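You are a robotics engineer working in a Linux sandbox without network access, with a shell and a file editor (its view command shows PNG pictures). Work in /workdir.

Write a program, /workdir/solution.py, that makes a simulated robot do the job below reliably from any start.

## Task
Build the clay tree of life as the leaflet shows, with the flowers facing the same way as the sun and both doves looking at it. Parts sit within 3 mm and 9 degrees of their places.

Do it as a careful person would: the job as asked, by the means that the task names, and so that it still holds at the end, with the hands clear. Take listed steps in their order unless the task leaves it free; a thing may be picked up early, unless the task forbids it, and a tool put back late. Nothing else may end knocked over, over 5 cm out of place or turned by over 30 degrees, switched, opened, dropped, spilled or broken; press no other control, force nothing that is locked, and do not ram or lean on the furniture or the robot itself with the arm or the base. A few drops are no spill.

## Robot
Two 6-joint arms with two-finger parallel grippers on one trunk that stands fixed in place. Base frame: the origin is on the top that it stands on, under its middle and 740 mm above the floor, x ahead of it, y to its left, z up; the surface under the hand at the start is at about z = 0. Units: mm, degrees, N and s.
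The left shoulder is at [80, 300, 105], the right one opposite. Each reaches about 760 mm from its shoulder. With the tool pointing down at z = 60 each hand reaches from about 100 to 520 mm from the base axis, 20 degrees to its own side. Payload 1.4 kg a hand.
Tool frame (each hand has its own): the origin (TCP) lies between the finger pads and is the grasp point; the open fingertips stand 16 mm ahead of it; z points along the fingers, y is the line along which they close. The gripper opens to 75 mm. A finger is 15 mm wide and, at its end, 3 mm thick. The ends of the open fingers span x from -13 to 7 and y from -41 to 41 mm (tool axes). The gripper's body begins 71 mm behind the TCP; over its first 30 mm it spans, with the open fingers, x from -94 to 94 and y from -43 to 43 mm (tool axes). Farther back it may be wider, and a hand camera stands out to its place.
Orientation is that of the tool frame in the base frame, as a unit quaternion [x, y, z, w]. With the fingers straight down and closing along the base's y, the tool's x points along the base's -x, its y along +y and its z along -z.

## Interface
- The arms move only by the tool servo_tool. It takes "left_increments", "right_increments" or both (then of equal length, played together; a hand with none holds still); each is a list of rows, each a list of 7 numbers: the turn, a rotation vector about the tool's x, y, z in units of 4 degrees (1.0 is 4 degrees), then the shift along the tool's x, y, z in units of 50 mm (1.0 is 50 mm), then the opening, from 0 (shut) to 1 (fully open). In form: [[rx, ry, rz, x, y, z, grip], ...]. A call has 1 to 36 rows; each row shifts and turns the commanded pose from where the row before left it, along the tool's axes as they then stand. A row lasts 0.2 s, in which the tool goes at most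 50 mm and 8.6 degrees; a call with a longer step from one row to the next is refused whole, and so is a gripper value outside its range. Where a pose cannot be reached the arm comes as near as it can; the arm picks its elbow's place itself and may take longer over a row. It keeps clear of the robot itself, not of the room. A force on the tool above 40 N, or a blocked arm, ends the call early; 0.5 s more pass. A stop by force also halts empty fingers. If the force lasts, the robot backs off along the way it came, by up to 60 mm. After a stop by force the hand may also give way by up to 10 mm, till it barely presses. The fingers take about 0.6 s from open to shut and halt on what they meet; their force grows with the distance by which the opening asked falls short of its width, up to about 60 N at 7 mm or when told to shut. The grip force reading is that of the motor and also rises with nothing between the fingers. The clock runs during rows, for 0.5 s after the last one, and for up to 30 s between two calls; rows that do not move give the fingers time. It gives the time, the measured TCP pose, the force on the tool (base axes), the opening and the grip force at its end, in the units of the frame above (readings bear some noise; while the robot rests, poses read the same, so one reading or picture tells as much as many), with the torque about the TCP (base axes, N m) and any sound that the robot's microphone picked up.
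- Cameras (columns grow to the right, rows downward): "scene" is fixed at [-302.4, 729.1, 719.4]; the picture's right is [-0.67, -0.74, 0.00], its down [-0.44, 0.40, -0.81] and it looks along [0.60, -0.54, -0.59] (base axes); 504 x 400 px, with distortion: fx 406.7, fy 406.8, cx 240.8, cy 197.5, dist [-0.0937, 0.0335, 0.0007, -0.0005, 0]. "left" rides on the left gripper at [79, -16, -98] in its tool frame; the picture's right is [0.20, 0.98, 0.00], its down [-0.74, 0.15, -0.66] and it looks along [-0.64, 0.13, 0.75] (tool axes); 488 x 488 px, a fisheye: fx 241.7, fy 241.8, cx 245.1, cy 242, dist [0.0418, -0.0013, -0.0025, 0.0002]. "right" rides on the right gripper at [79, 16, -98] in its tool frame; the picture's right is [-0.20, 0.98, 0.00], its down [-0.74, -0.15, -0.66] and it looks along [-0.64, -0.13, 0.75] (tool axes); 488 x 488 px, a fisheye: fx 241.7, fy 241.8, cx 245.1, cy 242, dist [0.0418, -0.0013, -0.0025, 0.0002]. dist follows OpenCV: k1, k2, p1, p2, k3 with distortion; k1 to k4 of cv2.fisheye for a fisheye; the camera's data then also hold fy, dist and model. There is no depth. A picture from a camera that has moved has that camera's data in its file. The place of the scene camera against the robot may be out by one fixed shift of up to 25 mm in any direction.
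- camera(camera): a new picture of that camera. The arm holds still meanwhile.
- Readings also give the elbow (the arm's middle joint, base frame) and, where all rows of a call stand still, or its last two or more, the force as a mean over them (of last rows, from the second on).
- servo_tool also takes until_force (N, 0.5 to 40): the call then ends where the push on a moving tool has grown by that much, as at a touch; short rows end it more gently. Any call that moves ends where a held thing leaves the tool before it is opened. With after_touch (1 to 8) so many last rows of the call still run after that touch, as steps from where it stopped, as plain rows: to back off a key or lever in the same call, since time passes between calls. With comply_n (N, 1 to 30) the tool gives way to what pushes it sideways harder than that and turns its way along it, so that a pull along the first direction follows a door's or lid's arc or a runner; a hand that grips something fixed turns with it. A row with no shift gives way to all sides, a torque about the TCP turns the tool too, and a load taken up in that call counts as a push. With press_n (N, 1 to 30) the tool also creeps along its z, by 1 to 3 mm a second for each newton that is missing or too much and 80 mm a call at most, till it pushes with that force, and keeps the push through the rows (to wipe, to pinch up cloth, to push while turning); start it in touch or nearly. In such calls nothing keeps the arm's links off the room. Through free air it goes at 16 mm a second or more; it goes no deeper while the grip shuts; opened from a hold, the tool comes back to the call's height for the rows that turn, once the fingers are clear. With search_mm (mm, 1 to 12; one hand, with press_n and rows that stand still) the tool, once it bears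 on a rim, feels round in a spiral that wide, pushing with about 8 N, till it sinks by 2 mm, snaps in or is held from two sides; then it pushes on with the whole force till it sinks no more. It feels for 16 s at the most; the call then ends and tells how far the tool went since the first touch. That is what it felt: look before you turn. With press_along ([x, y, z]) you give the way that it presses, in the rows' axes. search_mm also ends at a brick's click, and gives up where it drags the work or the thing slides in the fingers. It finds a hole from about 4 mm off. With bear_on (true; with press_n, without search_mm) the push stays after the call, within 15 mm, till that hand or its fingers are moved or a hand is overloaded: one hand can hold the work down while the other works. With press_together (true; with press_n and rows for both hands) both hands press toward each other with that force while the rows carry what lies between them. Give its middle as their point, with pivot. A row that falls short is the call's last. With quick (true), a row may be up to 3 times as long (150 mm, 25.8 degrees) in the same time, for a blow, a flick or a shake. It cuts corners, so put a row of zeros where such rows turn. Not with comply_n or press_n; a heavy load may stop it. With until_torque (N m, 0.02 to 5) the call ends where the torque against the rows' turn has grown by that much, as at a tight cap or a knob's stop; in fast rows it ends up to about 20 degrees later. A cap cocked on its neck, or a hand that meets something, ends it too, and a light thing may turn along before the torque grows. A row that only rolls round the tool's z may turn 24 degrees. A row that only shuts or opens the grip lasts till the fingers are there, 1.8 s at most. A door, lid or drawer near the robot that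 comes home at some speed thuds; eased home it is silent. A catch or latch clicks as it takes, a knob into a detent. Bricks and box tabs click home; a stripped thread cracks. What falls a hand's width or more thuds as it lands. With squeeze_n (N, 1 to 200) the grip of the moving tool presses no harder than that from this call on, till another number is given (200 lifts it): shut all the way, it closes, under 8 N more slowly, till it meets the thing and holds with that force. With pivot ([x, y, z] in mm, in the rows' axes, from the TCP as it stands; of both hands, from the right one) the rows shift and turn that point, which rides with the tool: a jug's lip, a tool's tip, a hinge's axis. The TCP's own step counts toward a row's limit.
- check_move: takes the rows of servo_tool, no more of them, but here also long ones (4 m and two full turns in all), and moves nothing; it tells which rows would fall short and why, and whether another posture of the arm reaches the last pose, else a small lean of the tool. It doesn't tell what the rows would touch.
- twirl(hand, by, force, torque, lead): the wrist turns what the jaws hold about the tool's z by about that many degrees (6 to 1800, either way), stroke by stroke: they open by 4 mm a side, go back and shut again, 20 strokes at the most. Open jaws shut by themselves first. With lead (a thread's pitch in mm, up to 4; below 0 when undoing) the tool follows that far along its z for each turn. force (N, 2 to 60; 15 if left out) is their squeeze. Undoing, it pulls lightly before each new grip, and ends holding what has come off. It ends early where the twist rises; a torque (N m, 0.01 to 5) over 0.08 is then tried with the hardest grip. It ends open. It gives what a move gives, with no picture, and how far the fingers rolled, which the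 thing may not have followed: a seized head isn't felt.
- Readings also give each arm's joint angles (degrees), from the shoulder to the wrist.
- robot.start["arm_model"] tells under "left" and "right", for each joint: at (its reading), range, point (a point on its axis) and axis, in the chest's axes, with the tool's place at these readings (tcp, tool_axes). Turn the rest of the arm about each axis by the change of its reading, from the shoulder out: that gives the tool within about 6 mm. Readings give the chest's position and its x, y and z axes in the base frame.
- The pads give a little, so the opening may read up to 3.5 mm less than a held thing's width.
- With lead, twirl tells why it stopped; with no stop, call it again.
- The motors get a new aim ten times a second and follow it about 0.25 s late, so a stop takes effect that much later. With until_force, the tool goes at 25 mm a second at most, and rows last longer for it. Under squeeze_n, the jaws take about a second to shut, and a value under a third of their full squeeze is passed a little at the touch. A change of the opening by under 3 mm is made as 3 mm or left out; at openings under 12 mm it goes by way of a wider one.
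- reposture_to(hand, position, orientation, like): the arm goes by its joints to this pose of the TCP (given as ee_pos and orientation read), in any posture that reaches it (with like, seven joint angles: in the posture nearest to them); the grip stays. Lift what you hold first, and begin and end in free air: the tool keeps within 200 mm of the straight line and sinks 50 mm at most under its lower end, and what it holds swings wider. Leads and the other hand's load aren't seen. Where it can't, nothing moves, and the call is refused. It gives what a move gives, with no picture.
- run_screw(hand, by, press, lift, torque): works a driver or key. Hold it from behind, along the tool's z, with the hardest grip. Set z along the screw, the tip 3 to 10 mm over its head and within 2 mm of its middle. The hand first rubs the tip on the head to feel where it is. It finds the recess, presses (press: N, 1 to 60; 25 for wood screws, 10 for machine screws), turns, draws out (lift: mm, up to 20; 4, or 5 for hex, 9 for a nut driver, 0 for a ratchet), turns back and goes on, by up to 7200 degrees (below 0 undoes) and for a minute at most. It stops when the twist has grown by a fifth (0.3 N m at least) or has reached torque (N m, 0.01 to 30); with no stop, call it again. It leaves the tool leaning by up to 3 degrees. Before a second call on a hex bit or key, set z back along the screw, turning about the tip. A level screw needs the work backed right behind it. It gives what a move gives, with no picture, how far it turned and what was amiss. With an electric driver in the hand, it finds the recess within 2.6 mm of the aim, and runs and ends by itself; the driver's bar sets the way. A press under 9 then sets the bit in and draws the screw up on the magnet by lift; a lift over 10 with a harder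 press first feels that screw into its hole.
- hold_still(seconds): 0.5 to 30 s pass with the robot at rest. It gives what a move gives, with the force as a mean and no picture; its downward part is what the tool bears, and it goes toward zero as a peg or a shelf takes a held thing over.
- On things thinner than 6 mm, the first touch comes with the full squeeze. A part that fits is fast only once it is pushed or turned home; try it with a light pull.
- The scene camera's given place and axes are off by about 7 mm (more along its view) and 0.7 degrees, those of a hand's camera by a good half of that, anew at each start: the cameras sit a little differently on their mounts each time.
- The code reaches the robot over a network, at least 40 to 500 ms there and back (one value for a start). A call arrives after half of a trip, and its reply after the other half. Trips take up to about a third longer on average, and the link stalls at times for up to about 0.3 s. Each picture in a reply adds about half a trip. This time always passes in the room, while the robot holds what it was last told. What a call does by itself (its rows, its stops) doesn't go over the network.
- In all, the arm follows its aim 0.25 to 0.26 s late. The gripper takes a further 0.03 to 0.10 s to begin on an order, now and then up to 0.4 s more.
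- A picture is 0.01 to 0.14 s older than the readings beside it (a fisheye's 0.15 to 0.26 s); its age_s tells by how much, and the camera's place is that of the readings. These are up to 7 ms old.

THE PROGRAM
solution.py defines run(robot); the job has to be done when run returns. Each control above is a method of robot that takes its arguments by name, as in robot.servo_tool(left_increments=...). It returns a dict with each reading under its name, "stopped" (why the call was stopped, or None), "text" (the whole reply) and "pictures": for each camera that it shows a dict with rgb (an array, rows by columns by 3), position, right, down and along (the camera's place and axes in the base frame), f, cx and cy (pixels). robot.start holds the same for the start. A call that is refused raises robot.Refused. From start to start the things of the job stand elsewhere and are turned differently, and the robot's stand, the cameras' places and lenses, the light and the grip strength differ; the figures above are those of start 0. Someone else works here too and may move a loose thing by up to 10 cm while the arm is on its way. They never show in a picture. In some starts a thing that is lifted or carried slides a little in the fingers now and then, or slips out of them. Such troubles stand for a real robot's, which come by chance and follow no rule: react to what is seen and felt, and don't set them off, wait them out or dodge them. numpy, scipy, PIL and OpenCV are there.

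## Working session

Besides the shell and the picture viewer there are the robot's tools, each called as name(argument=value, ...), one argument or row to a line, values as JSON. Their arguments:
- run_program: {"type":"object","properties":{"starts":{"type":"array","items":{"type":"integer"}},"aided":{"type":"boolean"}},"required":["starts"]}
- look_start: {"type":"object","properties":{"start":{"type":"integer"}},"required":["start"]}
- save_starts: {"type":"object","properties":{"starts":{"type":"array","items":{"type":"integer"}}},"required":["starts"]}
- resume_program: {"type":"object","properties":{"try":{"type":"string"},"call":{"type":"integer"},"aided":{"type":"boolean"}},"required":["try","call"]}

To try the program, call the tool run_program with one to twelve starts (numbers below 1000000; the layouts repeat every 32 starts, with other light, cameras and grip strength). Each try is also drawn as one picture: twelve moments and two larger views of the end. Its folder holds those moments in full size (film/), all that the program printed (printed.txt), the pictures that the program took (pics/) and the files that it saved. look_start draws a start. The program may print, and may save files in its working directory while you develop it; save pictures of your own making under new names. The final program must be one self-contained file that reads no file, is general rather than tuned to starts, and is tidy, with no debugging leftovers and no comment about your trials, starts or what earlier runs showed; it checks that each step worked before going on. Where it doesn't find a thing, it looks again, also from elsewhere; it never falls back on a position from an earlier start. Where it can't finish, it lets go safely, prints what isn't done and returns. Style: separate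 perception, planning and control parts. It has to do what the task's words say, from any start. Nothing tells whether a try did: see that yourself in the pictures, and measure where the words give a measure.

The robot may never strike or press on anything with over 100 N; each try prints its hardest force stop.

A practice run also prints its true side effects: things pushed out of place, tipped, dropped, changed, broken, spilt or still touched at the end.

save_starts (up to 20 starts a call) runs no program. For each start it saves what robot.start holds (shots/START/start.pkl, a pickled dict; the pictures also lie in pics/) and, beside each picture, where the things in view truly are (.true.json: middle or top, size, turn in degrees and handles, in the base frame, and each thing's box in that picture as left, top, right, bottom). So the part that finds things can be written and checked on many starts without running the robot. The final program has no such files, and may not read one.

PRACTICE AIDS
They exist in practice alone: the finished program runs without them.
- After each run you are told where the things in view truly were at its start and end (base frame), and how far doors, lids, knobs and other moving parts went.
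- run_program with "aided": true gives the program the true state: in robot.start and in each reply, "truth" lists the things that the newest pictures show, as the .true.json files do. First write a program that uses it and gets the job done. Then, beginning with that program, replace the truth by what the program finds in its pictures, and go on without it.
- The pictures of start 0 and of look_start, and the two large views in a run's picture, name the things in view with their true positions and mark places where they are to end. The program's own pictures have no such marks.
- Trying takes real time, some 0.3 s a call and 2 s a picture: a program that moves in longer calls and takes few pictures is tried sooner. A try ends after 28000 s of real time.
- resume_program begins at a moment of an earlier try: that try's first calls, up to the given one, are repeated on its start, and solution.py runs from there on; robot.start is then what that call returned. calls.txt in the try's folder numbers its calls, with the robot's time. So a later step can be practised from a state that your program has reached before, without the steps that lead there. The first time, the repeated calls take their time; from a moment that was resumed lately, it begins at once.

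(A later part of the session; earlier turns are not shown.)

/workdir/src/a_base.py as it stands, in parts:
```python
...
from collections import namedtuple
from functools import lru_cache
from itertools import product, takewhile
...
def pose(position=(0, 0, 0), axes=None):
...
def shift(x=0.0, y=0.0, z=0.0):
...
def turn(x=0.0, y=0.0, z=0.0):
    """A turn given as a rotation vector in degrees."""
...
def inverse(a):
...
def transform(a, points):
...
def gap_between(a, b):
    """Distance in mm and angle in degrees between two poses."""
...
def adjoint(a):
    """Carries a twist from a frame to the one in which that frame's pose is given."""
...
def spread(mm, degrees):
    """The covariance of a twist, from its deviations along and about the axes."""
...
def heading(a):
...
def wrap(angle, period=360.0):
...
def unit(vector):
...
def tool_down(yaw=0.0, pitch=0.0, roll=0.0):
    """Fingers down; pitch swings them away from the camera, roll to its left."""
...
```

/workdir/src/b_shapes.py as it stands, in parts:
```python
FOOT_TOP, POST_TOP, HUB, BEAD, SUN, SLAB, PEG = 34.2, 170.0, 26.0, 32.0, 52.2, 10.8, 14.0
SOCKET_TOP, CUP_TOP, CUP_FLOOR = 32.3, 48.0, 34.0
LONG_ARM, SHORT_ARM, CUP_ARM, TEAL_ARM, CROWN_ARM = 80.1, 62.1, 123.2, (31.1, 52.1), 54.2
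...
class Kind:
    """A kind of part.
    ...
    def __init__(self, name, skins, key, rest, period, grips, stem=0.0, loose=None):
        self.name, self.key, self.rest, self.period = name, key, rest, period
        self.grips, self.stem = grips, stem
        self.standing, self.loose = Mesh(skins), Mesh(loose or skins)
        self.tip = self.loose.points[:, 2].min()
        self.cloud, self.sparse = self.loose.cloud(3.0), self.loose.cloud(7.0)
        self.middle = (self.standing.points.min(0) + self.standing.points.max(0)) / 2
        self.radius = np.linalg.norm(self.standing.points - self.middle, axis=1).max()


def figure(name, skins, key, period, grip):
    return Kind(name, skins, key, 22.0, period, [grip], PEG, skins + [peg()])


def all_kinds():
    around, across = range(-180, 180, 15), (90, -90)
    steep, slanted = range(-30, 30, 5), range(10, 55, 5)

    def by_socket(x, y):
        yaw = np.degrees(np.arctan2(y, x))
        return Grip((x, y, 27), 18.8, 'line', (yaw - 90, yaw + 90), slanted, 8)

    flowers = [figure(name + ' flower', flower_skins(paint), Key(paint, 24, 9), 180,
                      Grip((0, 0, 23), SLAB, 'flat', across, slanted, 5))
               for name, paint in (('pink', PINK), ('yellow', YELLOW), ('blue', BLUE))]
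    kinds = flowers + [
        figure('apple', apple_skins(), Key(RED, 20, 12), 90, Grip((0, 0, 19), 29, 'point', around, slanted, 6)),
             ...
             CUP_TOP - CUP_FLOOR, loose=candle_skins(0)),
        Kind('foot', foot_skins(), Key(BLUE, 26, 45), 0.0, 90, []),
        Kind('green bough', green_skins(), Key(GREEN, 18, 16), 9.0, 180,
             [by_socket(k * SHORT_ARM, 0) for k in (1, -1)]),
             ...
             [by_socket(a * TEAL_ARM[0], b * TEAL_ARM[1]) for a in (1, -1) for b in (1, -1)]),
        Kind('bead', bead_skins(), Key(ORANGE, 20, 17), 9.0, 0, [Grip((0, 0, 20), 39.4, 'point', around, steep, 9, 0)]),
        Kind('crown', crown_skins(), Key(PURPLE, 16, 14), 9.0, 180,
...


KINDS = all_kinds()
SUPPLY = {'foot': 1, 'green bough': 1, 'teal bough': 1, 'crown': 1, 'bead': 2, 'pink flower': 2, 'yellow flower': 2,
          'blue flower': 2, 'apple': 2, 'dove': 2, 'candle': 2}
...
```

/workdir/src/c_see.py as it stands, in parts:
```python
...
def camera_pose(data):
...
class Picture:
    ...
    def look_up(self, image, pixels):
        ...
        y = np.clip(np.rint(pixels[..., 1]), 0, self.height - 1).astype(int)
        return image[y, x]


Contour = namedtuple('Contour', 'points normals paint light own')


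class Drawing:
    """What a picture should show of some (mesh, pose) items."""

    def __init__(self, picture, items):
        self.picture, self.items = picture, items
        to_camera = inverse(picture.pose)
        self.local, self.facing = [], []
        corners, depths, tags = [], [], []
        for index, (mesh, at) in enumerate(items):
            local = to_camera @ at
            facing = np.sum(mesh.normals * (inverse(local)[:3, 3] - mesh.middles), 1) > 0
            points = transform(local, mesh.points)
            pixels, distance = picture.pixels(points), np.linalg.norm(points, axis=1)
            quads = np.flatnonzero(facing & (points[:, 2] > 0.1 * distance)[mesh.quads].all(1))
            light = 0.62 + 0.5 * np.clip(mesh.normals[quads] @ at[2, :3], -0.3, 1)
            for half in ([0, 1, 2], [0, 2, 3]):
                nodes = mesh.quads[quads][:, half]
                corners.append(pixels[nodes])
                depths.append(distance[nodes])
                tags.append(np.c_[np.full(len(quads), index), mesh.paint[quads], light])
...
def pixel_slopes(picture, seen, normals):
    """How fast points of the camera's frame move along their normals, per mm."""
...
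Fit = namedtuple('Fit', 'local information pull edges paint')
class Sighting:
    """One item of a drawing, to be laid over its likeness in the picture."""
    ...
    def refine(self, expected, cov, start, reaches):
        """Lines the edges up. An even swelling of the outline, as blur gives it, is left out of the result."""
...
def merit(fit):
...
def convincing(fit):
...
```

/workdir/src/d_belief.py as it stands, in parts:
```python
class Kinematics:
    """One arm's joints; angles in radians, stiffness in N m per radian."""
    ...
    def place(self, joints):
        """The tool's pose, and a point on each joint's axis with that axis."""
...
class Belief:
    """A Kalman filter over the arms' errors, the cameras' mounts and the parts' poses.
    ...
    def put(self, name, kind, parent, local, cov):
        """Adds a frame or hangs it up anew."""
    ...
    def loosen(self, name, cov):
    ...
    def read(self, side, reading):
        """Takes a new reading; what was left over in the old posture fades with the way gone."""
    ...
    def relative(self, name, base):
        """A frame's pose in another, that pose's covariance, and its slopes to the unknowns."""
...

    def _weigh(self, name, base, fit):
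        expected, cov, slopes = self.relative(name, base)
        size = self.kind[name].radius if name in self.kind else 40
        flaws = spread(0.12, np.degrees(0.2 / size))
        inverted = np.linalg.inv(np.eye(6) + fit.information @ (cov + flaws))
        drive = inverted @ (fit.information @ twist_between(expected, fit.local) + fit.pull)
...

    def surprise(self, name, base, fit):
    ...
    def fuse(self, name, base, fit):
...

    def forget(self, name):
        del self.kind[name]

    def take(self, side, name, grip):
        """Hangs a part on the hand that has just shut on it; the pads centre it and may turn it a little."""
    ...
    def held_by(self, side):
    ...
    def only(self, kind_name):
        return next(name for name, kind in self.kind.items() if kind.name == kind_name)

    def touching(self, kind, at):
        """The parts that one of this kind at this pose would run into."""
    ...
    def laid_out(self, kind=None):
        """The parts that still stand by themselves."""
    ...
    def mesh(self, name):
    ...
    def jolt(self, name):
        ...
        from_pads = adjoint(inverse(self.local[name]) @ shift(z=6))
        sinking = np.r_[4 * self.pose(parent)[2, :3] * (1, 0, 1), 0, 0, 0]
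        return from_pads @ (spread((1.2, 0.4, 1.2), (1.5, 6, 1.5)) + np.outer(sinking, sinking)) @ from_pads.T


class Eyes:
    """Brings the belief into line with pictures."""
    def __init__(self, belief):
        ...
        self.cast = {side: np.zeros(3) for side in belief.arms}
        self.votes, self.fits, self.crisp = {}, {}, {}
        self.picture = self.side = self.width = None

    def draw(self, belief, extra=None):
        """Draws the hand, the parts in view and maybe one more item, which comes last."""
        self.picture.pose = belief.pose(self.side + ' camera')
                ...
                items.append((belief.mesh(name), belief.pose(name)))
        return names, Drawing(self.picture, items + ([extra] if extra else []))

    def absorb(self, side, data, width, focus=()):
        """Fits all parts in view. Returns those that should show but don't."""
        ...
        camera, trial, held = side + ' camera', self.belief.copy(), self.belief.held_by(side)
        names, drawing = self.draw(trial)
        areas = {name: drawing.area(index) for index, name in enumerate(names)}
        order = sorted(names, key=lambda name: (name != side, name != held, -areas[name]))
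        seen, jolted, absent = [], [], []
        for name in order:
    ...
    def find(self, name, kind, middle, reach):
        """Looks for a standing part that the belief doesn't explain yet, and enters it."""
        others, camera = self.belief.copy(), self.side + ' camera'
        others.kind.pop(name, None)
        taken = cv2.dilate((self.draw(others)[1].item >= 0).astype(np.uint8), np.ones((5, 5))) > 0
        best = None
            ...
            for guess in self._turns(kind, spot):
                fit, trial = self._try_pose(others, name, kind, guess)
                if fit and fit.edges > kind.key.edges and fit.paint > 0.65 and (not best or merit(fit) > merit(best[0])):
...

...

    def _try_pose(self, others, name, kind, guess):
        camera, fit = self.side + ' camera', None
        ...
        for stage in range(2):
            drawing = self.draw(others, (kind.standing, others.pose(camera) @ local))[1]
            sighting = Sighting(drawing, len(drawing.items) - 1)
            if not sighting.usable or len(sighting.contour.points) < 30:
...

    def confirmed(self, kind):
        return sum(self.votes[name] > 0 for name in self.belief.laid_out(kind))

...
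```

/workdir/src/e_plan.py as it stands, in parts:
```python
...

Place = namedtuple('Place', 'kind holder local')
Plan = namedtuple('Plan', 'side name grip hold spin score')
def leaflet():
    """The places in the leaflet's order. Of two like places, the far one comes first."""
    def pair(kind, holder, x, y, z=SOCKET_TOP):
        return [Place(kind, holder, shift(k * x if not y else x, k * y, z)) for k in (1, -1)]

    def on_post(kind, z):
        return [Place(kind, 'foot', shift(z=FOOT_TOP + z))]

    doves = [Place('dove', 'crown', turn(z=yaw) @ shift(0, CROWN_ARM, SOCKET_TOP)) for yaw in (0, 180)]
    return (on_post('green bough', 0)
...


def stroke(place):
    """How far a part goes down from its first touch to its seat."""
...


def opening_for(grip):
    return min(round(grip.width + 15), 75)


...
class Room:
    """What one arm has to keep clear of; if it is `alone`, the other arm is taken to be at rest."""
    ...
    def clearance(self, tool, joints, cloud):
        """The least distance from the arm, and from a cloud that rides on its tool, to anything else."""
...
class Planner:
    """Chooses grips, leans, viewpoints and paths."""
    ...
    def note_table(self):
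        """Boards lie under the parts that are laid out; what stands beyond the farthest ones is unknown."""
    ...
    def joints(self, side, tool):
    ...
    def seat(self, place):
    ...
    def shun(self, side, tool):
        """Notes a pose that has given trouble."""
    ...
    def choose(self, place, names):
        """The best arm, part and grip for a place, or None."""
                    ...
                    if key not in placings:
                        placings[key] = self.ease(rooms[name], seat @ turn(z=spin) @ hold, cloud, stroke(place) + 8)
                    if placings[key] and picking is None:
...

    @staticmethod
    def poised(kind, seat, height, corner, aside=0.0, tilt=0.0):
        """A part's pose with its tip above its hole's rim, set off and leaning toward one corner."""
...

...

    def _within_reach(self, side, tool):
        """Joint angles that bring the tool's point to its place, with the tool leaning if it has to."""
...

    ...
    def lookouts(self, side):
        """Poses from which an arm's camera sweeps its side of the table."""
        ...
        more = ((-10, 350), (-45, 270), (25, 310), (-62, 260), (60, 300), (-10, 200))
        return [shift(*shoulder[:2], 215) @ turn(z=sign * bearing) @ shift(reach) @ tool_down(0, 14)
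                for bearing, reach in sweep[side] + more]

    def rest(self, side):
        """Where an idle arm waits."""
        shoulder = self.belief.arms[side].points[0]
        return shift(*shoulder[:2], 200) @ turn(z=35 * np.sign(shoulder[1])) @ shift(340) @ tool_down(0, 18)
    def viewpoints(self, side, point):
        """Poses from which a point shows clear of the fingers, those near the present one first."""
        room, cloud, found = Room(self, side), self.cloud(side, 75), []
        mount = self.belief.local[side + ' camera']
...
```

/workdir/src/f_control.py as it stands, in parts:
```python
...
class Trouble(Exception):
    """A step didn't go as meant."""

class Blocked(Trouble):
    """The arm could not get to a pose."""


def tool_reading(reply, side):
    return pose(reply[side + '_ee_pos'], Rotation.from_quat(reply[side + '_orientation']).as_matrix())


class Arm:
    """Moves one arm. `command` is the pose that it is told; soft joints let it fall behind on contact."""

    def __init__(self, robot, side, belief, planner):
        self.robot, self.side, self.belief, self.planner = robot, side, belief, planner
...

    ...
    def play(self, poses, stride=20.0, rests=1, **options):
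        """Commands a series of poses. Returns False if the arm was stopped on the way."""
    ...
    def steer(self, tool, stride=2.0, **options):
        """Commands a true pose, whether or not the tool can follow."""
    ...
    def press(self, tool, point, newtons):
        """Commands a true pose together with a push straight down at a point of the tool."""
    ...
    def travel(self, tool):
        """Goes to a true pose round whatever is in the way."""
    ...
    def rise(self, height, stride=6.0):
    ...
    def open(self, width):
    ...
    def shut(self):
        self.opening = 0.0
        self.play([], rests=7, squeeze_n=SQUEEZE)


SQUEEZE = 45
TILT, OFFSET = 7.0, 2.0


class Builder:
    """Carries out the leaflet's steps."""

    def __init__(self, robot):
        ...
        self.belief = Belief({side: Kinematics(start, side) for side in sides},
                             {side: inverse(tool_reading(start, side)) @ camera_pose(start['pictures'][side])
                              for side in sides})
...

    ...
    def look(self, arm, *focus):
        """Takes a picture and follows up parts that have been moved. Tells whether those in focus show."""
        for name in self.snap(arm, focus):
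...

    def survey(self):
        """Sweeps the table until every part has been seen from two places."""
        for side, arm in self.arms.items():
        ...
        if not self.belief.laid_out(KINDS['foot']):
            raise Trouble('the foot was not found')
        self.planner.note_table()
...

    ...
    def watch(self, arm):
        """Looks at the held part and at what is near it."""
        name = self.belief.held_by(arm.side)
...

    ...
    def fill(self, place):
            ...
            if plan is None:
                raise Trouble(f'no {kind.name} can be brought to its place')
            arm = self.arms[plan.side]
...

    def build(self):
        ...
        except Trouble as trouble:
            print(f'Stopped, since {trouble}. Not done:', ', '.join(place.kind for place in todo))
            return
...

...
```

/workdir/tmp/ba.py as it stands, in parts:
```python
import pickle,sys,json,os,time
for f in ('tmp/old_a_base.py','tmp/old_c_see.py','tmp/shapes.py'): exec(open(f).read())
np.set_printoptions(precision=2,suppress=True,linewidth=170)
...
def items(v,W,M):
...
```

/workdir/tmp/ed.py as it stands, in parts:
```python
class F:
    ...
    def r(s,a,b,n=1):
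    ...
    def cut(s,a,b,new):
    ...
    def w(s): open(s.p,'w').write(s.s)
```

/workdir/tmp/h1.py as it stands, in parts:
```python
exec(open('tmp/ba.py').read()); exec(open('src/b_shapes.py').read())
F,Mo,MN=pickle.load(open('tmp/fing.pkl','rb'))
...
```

View /workdir/tmp/o.png

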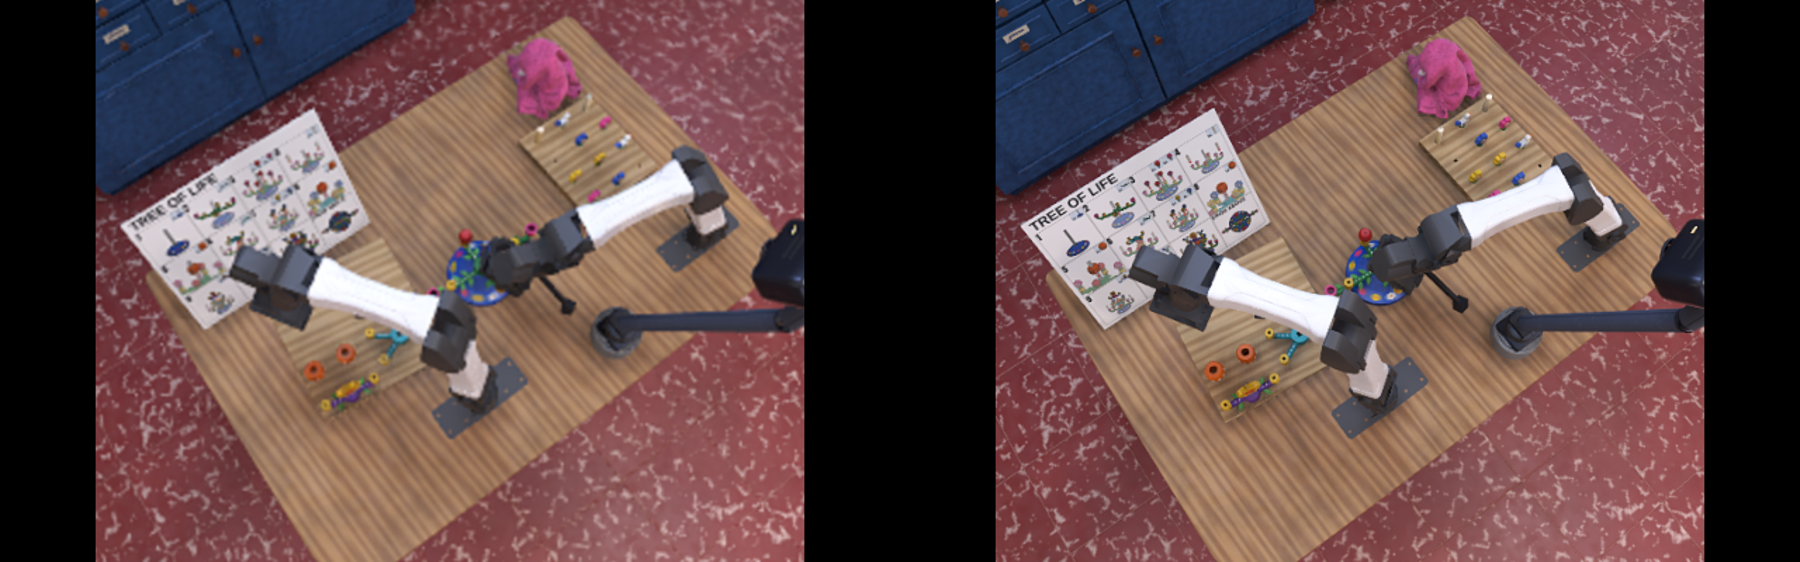

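```bash
cd /workdir; cp -r src tmp/src_020; cat > tmp/e1.py <<'E'
import sys; sys.path.insert(0,'/workdir/tmp')
from ed import F
f=F('b_shapes.py')
f.r("""        self.radius = np.linalg.norm(self.standing.points - self.middle, axis=1).max()
""","""        self.radius = np.linalg.norm(self.standing.points - self.middle, axis=1).max()
        self.girth = np.median(np.ptp(self.standing.points, axis=0))
""").w()

f=F('c_see.py')
f.r("""        return image[y, x]

""","""        return image[y, x]

    def grain(self):
        \"\"\"The slopes of the tones, with strong and faint edges made nearly alike.\"\"\"
        slopes = np.concatenate(np.gradient(cv2.blur(self.tones * (0.6, 1, 1), (2, 2)), axis=(0, 1)), -1)
        return (slopes / (np.linalg.norm(slopes, axis=-1, keepdims=True) + 0.04)).astype(np.float32)


class Imprint:
    \"\"\"How a held part looked. The camera rides on the hand, so it looks the same until it slides.\"\"\"
    STEPS = np.array(list(product(range(-14, 15), repeat=2)))

    def __init__(self, picture, mask):
        pixels = np.argwhere(cv2.dilate(mask.astype(np.uint8), np.ones((3, 3))))[:, ::-1]
        self.pixels = pixels[::len(pixels) // 1500 + 1]
        self.grain = picture.look_up(picture.grain(), self.pixels).ravel()

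    def compare(self, picture):
        \"\"\"How far the part has moved in a later picture, in pixels, and how alike it looks there.\"\"\"
        grain = picture.look_up(picture.grain(), self.pixels + self.STEPS[:, None]).reshape(len(self.STEPS), -1)
        alike = unit(grain) @ unit(self.grain)
        best = np.argmax(alike - 0.06 * self.STEPS.any(1))
        return self.STEPS[best], alike[best]

""").w()

f=F('d_belief.py')
f.r("""        size = self.kind[name].radius if name in self.kind else 40
        flaws = spread(0.12, np.degrees(0.2 / size))
        inverted""","""        flaws = self._flaws(name, base, expected)
        inverted""")
f.r("""    def _weigh(self""","""    def _flaws(self, name, base, local):
        \"\"\"What is wrong with any fit. A part's size in a picture tells little of its distance.\"\"\"
        if name not in self.kind:
            return spread(0.12, 0.3)
        kind, ray = self.kind[name], np.zeros(6)
        if self.parent.get(base) in self.arms:
            ray[:3] = (inverse(local)[:3, 3] - kind.middle) / kind.girth * (0.9 if self.parent[name] in self.arms else 0.3)
        return spread(0.12, np.degrees(0.2 / kind.radius)) + np.outer(ray, ray)

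    def _weigh(self""")
f.r("""    def forget(self, name):""","""    def touch(self, name, base, height):
        \"\"\"Takes in that a part's tip rests on a level face of another, at this height in that one's frame.\"\"\"
        local, tip = self.relative(name, base)[0], np.array([0, 0, self.kind[name].tip])
        slopes = np.r_[local[2, :3], np.cross(tip, local[2, :3])] / 0.3
        self.fuse(name, base, Fit(local, np.outer(slopes, slopes), slopes * (height - transform(local, tip)[2]) / 0.3, 1, 1))

    def tip_doubt(self, name):
        \"\"\"The deviation of a held part's tip, in mm.\"\"\"
        to_tip = adjoint(shift(z=-self.kind[name].tip))[:3]
        return np.sqrt(np.trace(to_tip @ self.relative(name, self.parent[name])[1] @ to_tip.T))

    def forget(self, name):""")
f.r("""        return next(name for name, kind in self.kind.items() if kind.name == kind_name)
""","""        return next((name for name, kind in self.kind.items() if kind.name == kind_name), None)

    def borne_by(self, base):
        \"\"\"The parts that have been set on a part, and those on them.\"\"\"
        return [part for name in self.kind if self.parent[name] == base for part in [name] + self.borne_by(name)]
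""")
f.r("""        sinking = np.r_[4 * self.pose(parent)[2, :3] * (1, 0, 1), 0, 0, 0]
        return from_pads @ (spread((1.2, 0.4, 1.2), (1.5, 6, 1.5))""","""        sinking = np.r_[3 * self.pose(parent)[2, :3] * (1, 0, 1), 0, 0, 0]
        return from_pads @ (spread((2.2, 0.4, 2.2), (2, 5, 1.5))""")
f.r("self.votes, self.fits, self.crisp = {}, {}, {}","self.votes, self.fits, self.imprints = {}, {}, {}")
f.r('''    def draw(self, belief, extra=None):
        """Draws the hand, the parts in view and maybe one more item, which comes last."""''','''    def draw(self, belief, extra=()):
        """Draws the hand, the parts in view and maybe further items, which come last."""''')
f.r("Drawing(self.picture, items + ([extra] if extra else []))","Drawing(self.picture, items + list(extra))")
f.cut("        seen, jolted, absent = [], [], []","        names, drawing = self.draw(trial)\n        self.fits, tints",'''        seen, jolts, absent = [], {}, []
        for name in order:
            sighting = Sighting(drawing, names.index(name))
            if not sighting.usable or areas[name] < 80 or (name == side and not 20 < width):
                continue
            fit, jolt = self._fit_held(trial, name, sighting) if name == held else self._fit(trial, name, sighting, focus)
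            if jolt is not None:
                jolts[name] = jolt
                trial.loosen(name, jolt)
            if convincing(fit) and trial.surprise(name, camera, fit) < 25:
                trial.fuse(name, camera, fit)
                seen.append(name)
            elif name != side and (fit.paint < 0.55 or fit.edges < 0.25) and areas[name] > 150:
                absent.append(name)
            if name != side:
                self.votes[name] += int(name in seen and fit.edges > trial.kind[name].key.edges - 0.1) - (name in absent)
        self._commit(trial, seen, jolts)
        if held and (held in seen or held not in jolts):
            self.memorise(held)
        return absent

    def memorise(self, name):
        """Notes how the part between the fingers looks in the last picture."""
        names, drawing = self.draw(self.belief)
        self.imprints[name] = Imprint(self.picture, drawing.item == names.index(name))

    def _fit(self, belief, name, sighting, focus):
        """Fits an item where it is expected, or a standing part nearby. Gives the fit and the jolt that it implies."""
        expected, cov, _ = belief.relative(name, self.side + ' camera')
        fit = sighting.fit(expected, cov)
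        odd = belief.surprise(name, self.side + ' camera', fit) > 25
        if name in belief.laid_out() and (odd or fit.edges < (0.8 if name in focus else 0.45)):
            other = sighting.fit(expected, cov + belief.jolt(name))
            if convincing(other) and other.edges > 0.5 and merit(other) > merit(fit) + (-0.03 if odd else 0.12):
                return other, belief.jolt(name)
        return fit, None

    def _fit_held(self, belief, name, sighting):
        """Likewise for the held part, which is taken to have slid only where its imprint says so."""
        expected, cov, _ = belief.relative(name, self.side + ' camera')
        moved, alike = self.imprints[name].compare(self.picture)
        middle = transform(expected, sighting.points.mean(0))
        rays = pixel_slopes(self.picture, np.array([middle, middle]), np.eye(2))
        start = pose(np.linalg.pinv(rays) @ moved) @ expected
        jolt = belief.jolt(name) * min(moved @ moved / 36, 1)
        fit = sighting.refine(expected, cov + jolt, start, (5, 3, 2) if sighting.doubt(start, cov + jolt) > 0.8 else (3, 2))
        if alike < 0.35:
            other = sighting.fit(expected, cov + belief.jolt(name))
            if convincing(other) and merit(other) > merit(fit) + 0.12:
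                return other, belief.jolt(name)
        return fit, jolt if moved.any() else None

    def _commit(self, trial, seen, jolts):
        """Draws the parts where the first round found them, and fuses the finer fits."""
        belief, camera = self.belief, self.side + ' camera'
        for name in belief.kind:
            belief.loosen(name, jolts.get(name, 1e-4 * belief.jolt(name)))
''')
f.r("""        others.kind.pop(name, None)
""","""        load = [(others.mesh(part), others.relative(part, name)[0]) for part in others.borne_by(name)]
        for part in [name] + others.borne_by(name):
            others.kind.pop(part, None)
""")
f.r("self._try_pose(others, name, kind, guess)","self._try_pose(others, name, kind, guess, load)")
f.r("def _try_pose(self, others, name, kind, guess):","def _try_pose(self, others, name, kind, guess, load):")
f.r("""            drawing = self.draw(others, (kind.standing, others.pose(camera) @ local))[1]
""","""            at = others.pose(camera) @ local
            drawing = self.draw(others, [(mesh, at @ on) for mesh, on in load] + [(kind.standing, at)])[1]
""")
f.cut("    def confirmed(self, kind):",None,'''    def wanted(self, kind):
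        """How many parts of a kind should still be standing on the table."""
        belief = self.belief
        return SUPPLY[kind.name] - sum(own is kind and belief.parent[name] is not None for name, own in belief.kind.items())

    def lacking(self, kind):
        return sum(self.votes[name] > 0 for name in self.belief.laid_out(kind)) < self.wanted(kind)

    def side_of(self, name):
        return 'left' if self.belief.pose(name)[1, 3] > 0 else 'right'

    def doubt(self, side):
        """Has the parts on one side of the table confirmed anew."""
        for name in self.belief.laid_out():
            if self.side_of(name) == side and not self.belief.borne_by(name):
                self.votes[name] = 0

    def unsure_sides(self):
        """The sides of the table on which a part may still have to be found or confirmed."""
        sides = set()
        for kind in filter(self.lacking, KINDS.values()):
            names = self.belief.laid_out(kind)
            sides |= set(self.belief.arms if len(names) < self.wanted(kind) else map(self.side_of, names))
        return sides

    def discover(self):
        """Enters parts that haven't been seen before, and drops finds that don't bear out."""
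        belief = self.belief
        for kind in (KINDS[name] for name in SUPPLY):
            for name in belief.laid_out(kind):
                rivals = belief.touching(kind, belief.pose(name))
                doubtful = self.votes[name] < 0 or any(belief.kind[rival].radius > kind.radius for rival in rivals)
                if doubtful and not belief.borne_by(name):
                    belief.forget(name)
            for name in (f'{kind.name} {k + 1}' for k in range(2 * SUPPLY[kind.name] + 1)):
                if name not in belief.kind and not (self.lacking(kind)
                                                    and self.find(name, kind, belief.pose(self.side)[:2, 3], 240)):
                    break

    def keep_best(self):
        for kind in KINDS.values():
            ranked = sorted(self.belief.laid_out(kind), key=lambda name: (not self.belief.borne_by(name), -self.votes[name]))
            for name in ranked[self.wanted(kind):]:
                self.belief.forget(name)

    def square_apples(self):
        """An apple's peg is hidden, but it stands square to the board like those of its neighbours."""
        belief = self.belief
        flat = [belief.pose(name) for name in belief.laid_out() if belief.kind[name].stem and belief.kind[name].period > 90]
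        yaw = np.median([wrap(heading(at), 90) for at in flat] or [0])
        for name in belief.laid_out(KINDS['apple']):
            belief.put(name, None, None, pose(belief.pose(name)[:3, 3]) @ turn(z=yaw), spread((1, 1, 0.4), (0.4, 0.4, 0.1)))
''').w()

f=F('e_plan.py')
f.r("Place = namedtuple('Place', 'kind holder local')","""TILT, OFFSET = 7.0, 2.0

Place = namedtuple('Place', 'kind holder local depth')""")
f.r('''    """The places in the leaflet's order. Of two like places, the far one comes first."""''','''    """The places in the leaflet's order. Of two like places, the far one comes first.

    A place's depth is how far its part goes down from the first touch to its seat.
    """''')
f.r("shift(k * x if not y else x, k * y, z)) for k","shift(k * x if not y else x, k * y, z), KINDS[kind].stem) for k")
f.r("shift(z=FOOT_TOP + z))]","shift(z=FOOT_TOP + z), POST_TOP - FOOT_TOP - z)]")
f.r("shift(0, CROWN_ARM, SOCKET_TOP)) for","shift(0, CROWN_ARM, SOCKET_TOP), PEG) for")
f.cut("def stroke(place):","def opening_for","""def home(kind, at):
    \"\"\"The place on its board from which a part is taken.\"\"\"
    return Place(kind.name, None, at, FIGURE_BOARD - kind.rest - kind.tip if kind.stem else 0.0)


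""")
f.r("stroke(place) + 8","place.depth + 8")
f.cut("    @staticmethod\n    def poised","    def _within_reach",'''    def poised(self, place, spin, height, offset=(0, 0), tilt=(0, 0)):
        """A part's pose with its tip at a height above the first touch, set off sideways and leaning."""
        tip = KINDS[place.kind].tip
        return (self.seat(place) @ shift(*offset, tip + place.depth + height) @ turn(-tilt[1], tilt[0])
                @ turn(z=spin) @ shift(z=-tip))

    def corners(self, side, place, spin, width):
        """The directions of the hole's corners toward which the held part may lean, the easiest first."""
        room, cloud = Room(self, side), self.cloud(side, width)
        hold = inverse(self.belief.local[self.belief.held_by(side)])
        corners = unit(list(product((1, -1), repeat=2)))
        ease = np.array([self.ease(room, self.poised(place, spin, -3, 5 * corner, TILT * corner) @ hold, cloud, 12)
                         for corner in corners])
        return [corners[k] for k in np.argsort(-ease) if ease[k] >= 0.5 * ease.max()]

''')
f.r("""        return [shift(*shoulder[:2], 215) @ turn(z=sign * bearing) @ shift(reach) @ tool_down(0, 14)
                for bearing, reach in sweep[side] + more]
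""","""        return [shift(*shoulder[:2], 215) @ turn(z=sign * bearing) @ shift(reach) @ tool_down(0, 14)
                for bearing, reach in sweep[side] + more]

    def is_clear(self, side, tool):
        return Room(self, side).clearance(tool, self.joints(side, tool)[0], self.cloud(side, 75, load=True)) > 12
""")
f.r("room, cloud, found = Room(self, side), self.cloud(side, 75), []","room, cloud, found = Room(self, side), self.cloud(side, 75, load=True), []")
f.w()
f=F('b_shapes.py')
f.r("SOCKET_TOP, CUP_TOP, CUP_FLOOR = 32.3, 48.0, 34.0","SOCKET_TOP, CUP_TOP, CUP_FLOOR, BOUGH_BOARD, FIGURE_BOARD = 32.3, 48.0, 34.0, 9.0, 22.0")
f.r("Kind(name, skins, key, 22.0,","Kind(name, skins, key, FIGURE_BOARD,")
f.r("), 9.0, 180,","), BOUGH_BOARD, 180,",3).r("), 9.0, 0, [","), BOUGH_BOARD, 0,\n             [").w()

f=F('f_control.py')
f.r('''class Blocked(Trouble):
    """The arm could not get to a pose."""
''','''class Blocked(Trouble):
    """The arm could not get to a pose."""


class Lost(Trouble):
    """A part has left the fingers or its place."""
''')
f.r('''    """Moves one arm. `command` is the pose that it is told; soft joints let it fall behind on contact."""
''','''    """Moves one arm. `command` is the pose that it is told; soft joints let it fall behind on contact."""
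    SQUEEZE = 45
''')
f.cut("        self.play([], rests=7, squeeze_n=SQUEEZE)",None,open('/workdir/tmp/new_control.txt').read()).w()
E
cat > tmp/new_control.txt <<'E'
        self.play([], rests=7, squeeze_n=self.SQUEEZE)

    def park(self):
        rest = self.planner.rest(self.side)
        if gap_between(self.belief.pose(self.side), rest)[0] > 30:
            self.travel(rest)


class Scout:
    """Takes pictures and moves the cameras to where they are needed."""

    def __init__(self, robot, arms, planner):
        self.robot, self.arms, self.planner, self.belief = robot, arms, planner, planner.belief
        self.eyes = Eyes(self.belief)
        for side, arm in arms.items():
            self.eyes.absorb(side, robot.start['pictures'][side], arm.width)

    def snap(self, arm, focus=()):
        data = self.robot.camera(camera=arm.side)['pictures'][arm.side]
        return self.eyes.absorb(arm.side, data, arm.width, focus)

    def look(self, arm, *focus):
        """Takes a picture and follows up parts that have been moved. Tells whether those in focus show."""
        for name in self.snap(arm, focus):
            if self.belief.parent[name] is None:
                self.eyes.find(name, self.belief.kind[name], self.belief.pose(name)[:2, 3], 130)
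        return all(name in self.eyes.fits for name in focus)

    def tour(self, arm, poses):
        """Stops at those of the poses that the arm can get to."""
        for tool in poses:
            if self.planner.is_clear(arm.side, tool):
                with suppress(Blocked):
                    arm.travel(tool)
                    yield

    def survey(self):
        """Sweeps the table until every part has been seen from two places."""
        for first, last in ((0, 4), (4, 6), (6, 8), (8, 10)):
            for side, arm in self.arms.items():
                if side in self.eyes.unsure_sides():
                    for other in self.arms.values():
                        if other is not arm:
                            other.park()
                    for _ in self.tour(arm, self.planner.lookouts(side)[first:last]):
                        self.snap(arm)
                        self.eyes.discover()
        self.eyes.keep_best()
        self.eyes.square_apples()
        if not self.belief.only('foot'):
            raise Trouble('the foot was not found')
        self.planner.note_table()

    def seek(self, arm, name):
        """Looks for a standing part from other places. Tells whether it was found."""
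        kind, last = self.belief.kind[name], self.belief.pose(name)
        return any(self.look(arm, name) or self.eyes.find(name, kind, last[:2, 3], 200)
                   for _ in self.tour(arm, self.planner.viewpoints(arm.side, transform(last, kind.middle))[::3][:5]))

    def inspect(self, arm):
        """Looks the tree over. Gives the parts that are missing from it."""
        foot = self.belief.only('foot')
        parts = self.belief.borne_by(foot)
        self.eyes.votes.update(dict.fromkeys(parts, 0))
        for _ in self.tour(arm, self.planner.viewpoints(arm.side, transform(self.belief.pose(foot), (0, 0, 120)))[::2][:3]):
            self.snap(arm)
        return [name for name in parts if self.eyes.votes[name] < -1]


class Carrier:
    """Takes one part with one arm and sets it into a place.

    A path is a function that gives the part's pose for a height of its tip above the first touch.
    """
    ROCKING = spread(0.2, (0.8, 0.8, 1))

    def __init__(self, arm, scout, plan):
        self.arm, self.scout, self.plan, self.belief, self.planner = arm, scout, plan, arm.belief, arm.planner
        self.name, self.kind, self.width = plan.name, self.belief.kind[plan.name], None

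    def holding(self):
        return self.belief.held_by(self.arm.side) == self.name

    def pick(self):
        arm, name, grip = self.arm, self.name, self.plan.grip
        planned = self.belief.pose(name)
        arm.opening = opening_for(grip)
        arm.travel(shift(z=40) @ planned @ self.plan.hold)
        for height in (20, 0, 0):
            seen = self.scout.look(arm, name)
            if not seen or max(gap_between(planned, self.belief.pose(name))) > 10:
                arm.rise(max(0, (planned @ self.plan.hold)[2, 3] + 40 - self.belief.pose(arm.side)[2, 3]))
                raise Lost(f'the {self.kind.name} was not where it had been')
            goal = shift(z=height) @ self.belief.pose(name) @ self.plan.hold
            if gap_between(self.belief.pose(arm.side), goal)[0] > 1.5:
                arm.reach(goal, 1.5 if height else 1.0, 5)
        arm.shut()
        if abs(arm.width + 1.5 - grip.width) > 4.5:
            arm.open(opening_for(grip))
            arm.rise(40)
            raise Trouble(f'the grip on the {self.kind.name} missed')
        self.scout.snap(arm)
        self.scout.eyes.memorise(name)
        self.belief.take(arm.side, name, grip)
        self.width = arm.width
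        arm.rise(32, 4)
        self.watch()

    def watch(self):
        """Looks at the held part and at what is near it."""
        if self.arm.width < min(self.width - 5, 0.6 * self.width):
            self.belief.forget(self.name)
            self.arm.open(opening_for(self.plan.grip))
            raise Lost(f'the {self.kind.name} has slipped out')
        self.scout.look(self.arm, self.name)

    def tool_for(self, part):
        return part @ inverse(self.belief.local[self.name])

    def height(self, path):
        """How far the part's tip is above where path(0) would have it."""
        tip = (0, 0, self.kind.tip)
        return (transform(self.belief.pose(self.name), tip) - transform(path(0), tip))[2]

    def approach(self, place, path, height):
        """Carries the part to its place, which may have been moved meanwhile."""
        holder, foot = self.belief.only(place.holder), self.belief.only('foot')
        for _ in range(4):
            planned = path(height)
            self.arm.travel(self.tool_for(planned))
            self.watch()
            if holder and not {holder, foot} & set(self.scout.eyes.fits):
                self.scout.seek(self.arm, foot)
            elif max(gap_between(planned, path(height))) < 10:
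                return
        raise Trouble(f'the place for the {self.kind.name} was not found')

    def line_up(self, path, height, within):
        """Brings the part onto a path, which each picture refines."""
        for _ in range(3):
            self.arm.reach(self.tool_for(path(height)), within, 6)
            self.watch()
            if gap_between(self.tool_for(path(height)), self.belief.pose(self.arm.side))[0] < within + 0.4:
                return

    def lower(self, path, heights, give):
        """Lowers the part along a path. Tells whether it came to bear on something.

        The first height lies in free air, where the step takes up the joints' friction.
        """
        arm = self.arm
        arm.command = arm.reading
        arm.steer(self.tool_for(path(heights[0])))
        arm.command = arm.reading
        for height in heights[1:]:
            arm.steer(self.tool_for(path(height)), 2.5)
            if self.height(path) > height + give:
                return True
        return False

    def bear(self, path, newtons):
        """Pushes the part down along a path from where it is. Gives the way that it went."""
        height = self.height(path)
        tip = transform(self.belief.local[self.name], (0, 0, self.kind.tip))
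        self.arm.press(self.tool_for(path(height)), tip, newtons)
        return height - self.height(path)

    def withdraw(self, path, height):
        self.arm.steer(self.tool_for(path(height)), 4)

    def watch_touching(self, place):
        """Looks while the part bears on its holder, which rocks a little under it."""
        self.rock(place)
        self.watch()

    def rock(self, place):
        if place.holder:
            holder = self.belief.only(place.holder)
            self.belief.loosen(holder, self.ROCKING if self.belief.parent[holder] else spread((0.5, 0.5, 0.1), (0.1, 0.1, 0.5)))

    def sight_line(self, place):
        """The part's origin and the camera's ray to it, in the frame of its seat."""
        to_seat = inverse(self.planner.seat(place))
        origin, eye = ((to_seat @ self.belief.pose(name))[:3, 3] for name in (self.name, self.arm.side + ' camera'))
        return origin, unit(origin - eye)

    def push_home(self, place, path):
        """Pushes until the part sinks no more, eases off and looks. Gives the way that is left to its seat.

        The way is taken where the line of sight meets the seat's axis; it is endless if the part met nothing.
        """
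        newtons, bottom = 4, -place.depth
        while newtons < 9:
            if self.height(path) < bottom - 8:
                return np.inf
            if self.bear(path, newtons) < 0.6:
                newtons += 2 if self.height(path) > bottom else 4
        self.bear(path, 0.5)
        self.watch_touching(place)
        origin, ray = self.sight_line(place)
        self.rock(place)
        x, y, left = origin - ray * (origin[:2] @ ray[:2]) / (ray[:2] @ ray[:2])
        return left if np.hypot(x, y) < 4 and left > -5 else np.inf

    def feel_rim(self, place, spin, sign):
        """Rests the tip beside its hole, which tells how far it is from the camera."""
        ray = self.sight_line(place)[1]
        beside = 4.5 * sign * unit([-ray[1], ray[0]])
        path = partial(self.planner.poised, place, spin, offset=beside)
        self.line_up(path, 8, 1.2)
        if self.lower(path, np.arange(5, -10, -1.5), 1.5):
            self.bear(path, 2)
            along = np.r_[2.5 * unit(transform(inverse(self.belief.pose(self.name)),
                                               self.belief.pose(self.arm.side + ' camera')[:3, 3])), 0, 0, 0]
            self.belief.loosen(self.name, np.outer(along, along) + spread((0, 0, 2), 0))
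            self.watch_touching(place)
            self.belief.touch(self.name, self.belief.only(place.holder), place.local[2, 3] + self.kind.tip + place.depth)
            self.rock(place)
        self.withdraw(path, 7)

    def dip(self, place, spin, corner):
        """Lowers the leaning peg, so that one corner dips into the hole and is drawn to the hole's corner."""
        def path(aside=-OFFSET, tilt=TILT):
            return partial(self.planner.poised, place, spin, offset=aside * corner, tilt=tilt * corner)

        self.line_up(path(), 5.5, 1.2)
        if self.lower(path(), (2.5, 0, -1.2, -2.4, -3.6, -4.8), 1.2):
            self.bear(path(), 3)
            caught, sank, aside = max(self.height(path()) - 2.5, -4.5), 0, -OFFSET
            while self.height(path()) > caught and aside < 10:
                aside += 2.5 * (sank < 0.6)
                sank = self.bear(path(aside), 3)
            self.bear(path(aside / 2, TILT / 2), 3)
        self.bear(path(0, 0), 2)

    def plug(self, place, spin):
        """Sets a peg into its hole, so deep that it can be let go. Gives the way that is left."""
        upright = partial(self.planner.poised, place, spin)
        corners = self.planner.corners(self.arm.side, place, spin, self.arm.width)
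        self.approach(place, partial(upright, offset=-OFFSET * corners[0], tilt=TILT * corners[0]), 25)
        for attempt in range(6):
            with suppress(Blocked):
                if attempt or self.belief.tip_doubt(self.name) > 1.8:
                    self.feel_rim(place, spin, (-1) ** attempt)
                self.dip(place, spin, corners[attempt % len(corners)])
                left = self.push_home(place, upright)
                if left < min(4 + attempt, 7):
                    return left
            self.withdraw(upright, 7)
        raise Trouble(f'the {self.kind.name} would not go in')

    def thread(self, place, spin):
        """Slides the part down the post. Gives the way that is left."""
        centred = partial(self.planner.poised, place, spin)
        self.approach(place, centred, 12)
        for attempt in range(16):
            spiral = min(0.9 * np.sqrt(attempt // 2), 2.4) * np.array([np.cos(2.4 * attempt), np.sin(2.4 * attempt)])
            aimed = partial(centred, offset=spiral)
            self.line_up(aimed, 5, 0.8)
            if not self.lower(aimed, (2, -1, -3, -5, -8), 2.0) or self.bear(aimed, 3) + self.bear(aimed, 3) > 3:
                break
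            self.withdraw(aimed, 6)
        else:
            raise Trouble(f'the {self.kind.name} would not go onto the post')
        for _ in range(5):
            while self.height(centred) > 5 - place.depth:
                self.watch()
                height = self.height(centred)
                if self.lower(centred, np.linspace(height - 1.5, max(height - 48, 2 - place.depth), 6), 3.0):
                    break
            left = self.push_home(place, centred)
            if left < 4:
                return left
            self.withdraw(centred, self.height(centred) + 4)
        self.withdraw(centred, 12)
        raise Trouble(f'the {self.kind.name} sticks on the post')

    def release(self, place, spin, left):
        """Lets the part go and lifts the hand off it. Tells whether it sits right."""
        arm, local = self.arm, place.local @ turn(z=0 if self.kind.period else spin)
        arm.open(opening_for(self.plan.grip))
        self.belief.put(self.name, None, self.belief.only(place.holder), local,
                        spread((0.4, 0.4, max(0.6, left)), (1, 1, 2)))
        arm.rise(30, 5)
        if not (self.scout.look(arm, self.name) or self.find_again()):
            self.belief.forget(self.name)
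            raise Lost(f'the {self.kind.name} did not stay in its place')
        mm, degrees = gap_between(local, self.belief.local[self.name])
        return mm < 2.5 and degrees < 7

    def find_again(self):
        """Looks at the part that has been let go from farther off, allowing for more play."""
        self.belief.loosen(self.name, self.belief.jolt(self.name))
        middle = transform(self.belief.pose(self.name), self.kind.middle)
        return any(self.scout.look(self.arm, self.name)
                   for _ in self.scout.tour(self.arm, self.planner.viewpoints(self.arm.side, middle)[::2][:3]))

    def set_in(self, place):
        """Sets the held part into its place; one that doesn't sit right is taken out and set in anew."""
        for spin in (self.plan.spin, 0, 0):
            if not self.holding():
                self.pick()
            left = (self.plug if self.kind.stem else self.thread)(place, spin)
            if self.release(place, spin, left):
                return True
        return False

    def put_back(self, place):
        """Returns the held part to its board."""
        path = partial(self.planner.poised, place, 0)
        with suppress(Trouble):
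            self.withdraw(lambda height: shift(z=height) @ self.belief.pose(self.name), 20)
            if self.kind.stem:
                self.plug(place, 0)
        if self.holding():
            with suppress(Trouble):
                if self.height(path) > 0:
                    self.approach(place, path, 12)
                    self.lower(path, np.arange(8, -8, -2), 2.0)
            self.arm.open(opening_for(self.plan.grip))
            self.belief.put(self.name, None, None, place.local, spread((1.5, 1.5, 0.4), (0.4, 0.4, 2)))
            self.arm.rise(40, 5)


class Builder:
    """Carries out the leaflet's steps."""

    def __init__(self, robot):
        self.robot, start, sides = robot, robot.start, ('left', 'right')
        self.belief = Belief({side: Kinematics(start, side) for side in sides},
                             {side: inverse(tool_reading(start, side)) @ camera_pose(start['pictures'][side])
                              for side in sides})
        self.planner = Planner(self.belief)
        self.arms = {side: Arm(robot, side, self.belief, self.planner) for side in sides}
        self.scout = Scout(robot, self.arms, self.planner)
        self.busy = self.arms['right']

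    def fill(self, place):
        """Fetches a part and sets it into its place, by another grip if one fails."""
        kind, trouble = KINDS[place.kind], None
        for _ in range(6):
            plan = self.planner.choose(place, self.belief.laid_out(kind))
            if plan is None:
                trouble = trouble or Trouble(f'no {kind.name} can be brought to its place')
                break
            self.busy = self.arms[plan.side]
            for arm in self.arms.values():
                if arm is not self.busy:
                    arm.park()
            carrier, origin = Carrier(self.busy, self.scout, plan), self.belief.pose(plan.name)
            try:
                carrier.pick()
                if not carrier.set_in(place):
                    print(f'The {kind.name} does not sit quite right.')
                return
            except Trouble as caught:
                trouble = caught
                self.recover(carrier, place, origin, trouble)
                if plan.name in self.belief.borne_by(self.belief.only('foot')):
                    break
        raise trouble

    def recover(self, carrier, place, origin, trouble):
        """Frees the hand and makes ready for another go."""
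        plan = carrier.plan
        if carrier.holding():
            self.planner.shun(plan.side, self.planner.seat(place) @ turn(z=plan.spin) @ plan.hold)
            carrier.put_back(home(carrier.kind, origin))
        elif isinstance(trouble, Lost):
            self.scout.eyes.doubt('left' if origin[1, 3] > 0 else 'right')
            self.scout.survey()
        else:
            self.planner.shun(plan.side, origin @ plan.hold)

    def build(self):
        todo = leaflet()
        try:
            self.scout.survey()
            while todo:
                self.fill(todo[0])
                del todo[0]
            missing = self.scout.inspect(self.busy)
            if missing:
                print('Not seen on the tree:', ', '.join(missing))
        except (Trouble, self.robot.Refused) as trouble:
            print(f'Stopped, since {trouble}. Not done:', ', '.join(place.kind for place in todo))
        for arm in self.arms.values():
            with suppress(Blocked):
                arm.park()


def run(robot):
    Builder(robot).build()
E
python tmp/e1.py; sed -i 's/^from functools import lru_cache/from contextlib import suppress\nfrom functools import lru_cache, partial/' src/a_base.py; grep -n "stroke\|crisp" src/*.py
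```

```text
(no output)
```

```bash
cd /workdir; wc -l src/*.py; grep -n "^class \|^def " src/f_control.py; grep -n "Imprint\|def touch\|def tip_doubt\|def home\|def poised\|FIGURE_BOARD" src/*.py; sed -n 12,20p src/a_base.py; cat src/*.py > tmp/all.py; python -m pyflakes tmp/all.py 2>&1 | head; python -m py_compile tmp/all.py && echo ok
```

```text
   211 src/a_base.py
   194 src/b_shapes.py
   344 src/c_see.py
   502 src/d_belief.py
   303 src/e_plan.py
   490 src/f_control.py
  2044 total
7:class Trouble(Exception):
11:class Blocked(Trouble):
15:class Lost(Trouble):
19:def tool_reading(reply, side):
23:class Arm:
106:class Scout:
167:class Carrier:
422:class Builder:
489:def run(robot):
src/b_shapes.py:4:SOCKET_TOP, CUP_TOP, CUP_FLOOR, BOUGH_BOARD, FIGURE_BOARD = 32.3, 48.0, 34.0, 9.0, 22.0
src/b_shapes.py:155:    return Kind(name, skins, key, FIGURE_BOARD, period, [grip], PEG, skins + [peg()])
src/c_see.py:91:class Imprint:
src/d_belief.py:209:    def touch(self, name, base, height):
src/d_belief.py:215:    def tip_doubt(self, name):
src/d_belief.py:244:    def touching(self, kind, at):
src/d_belief.py:322:        self.imprints[name] = Imprint(self.picture, drawing.item == names.index(name))
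src/e_plan.py:34:def home(kind, at):
src/e_plan.py:36:    return Place(kind.name, None, at, FIGURE_BOARD - kind.rest - kind.tip if kind.stem else 0.0)
src/e_plan.py:232:    def poised(self, place, spin, height, offset=(0, 0), tilt=(0, 0)):
import copy
from collections import namedtuple
from contextlib import suppress
from functools import lru_cache, partial
from itertools import product, takewhile

import cv2
import numpy as np
from scipy.spatial import cKDTree
python3.13: No module named pyflakes
ok
```

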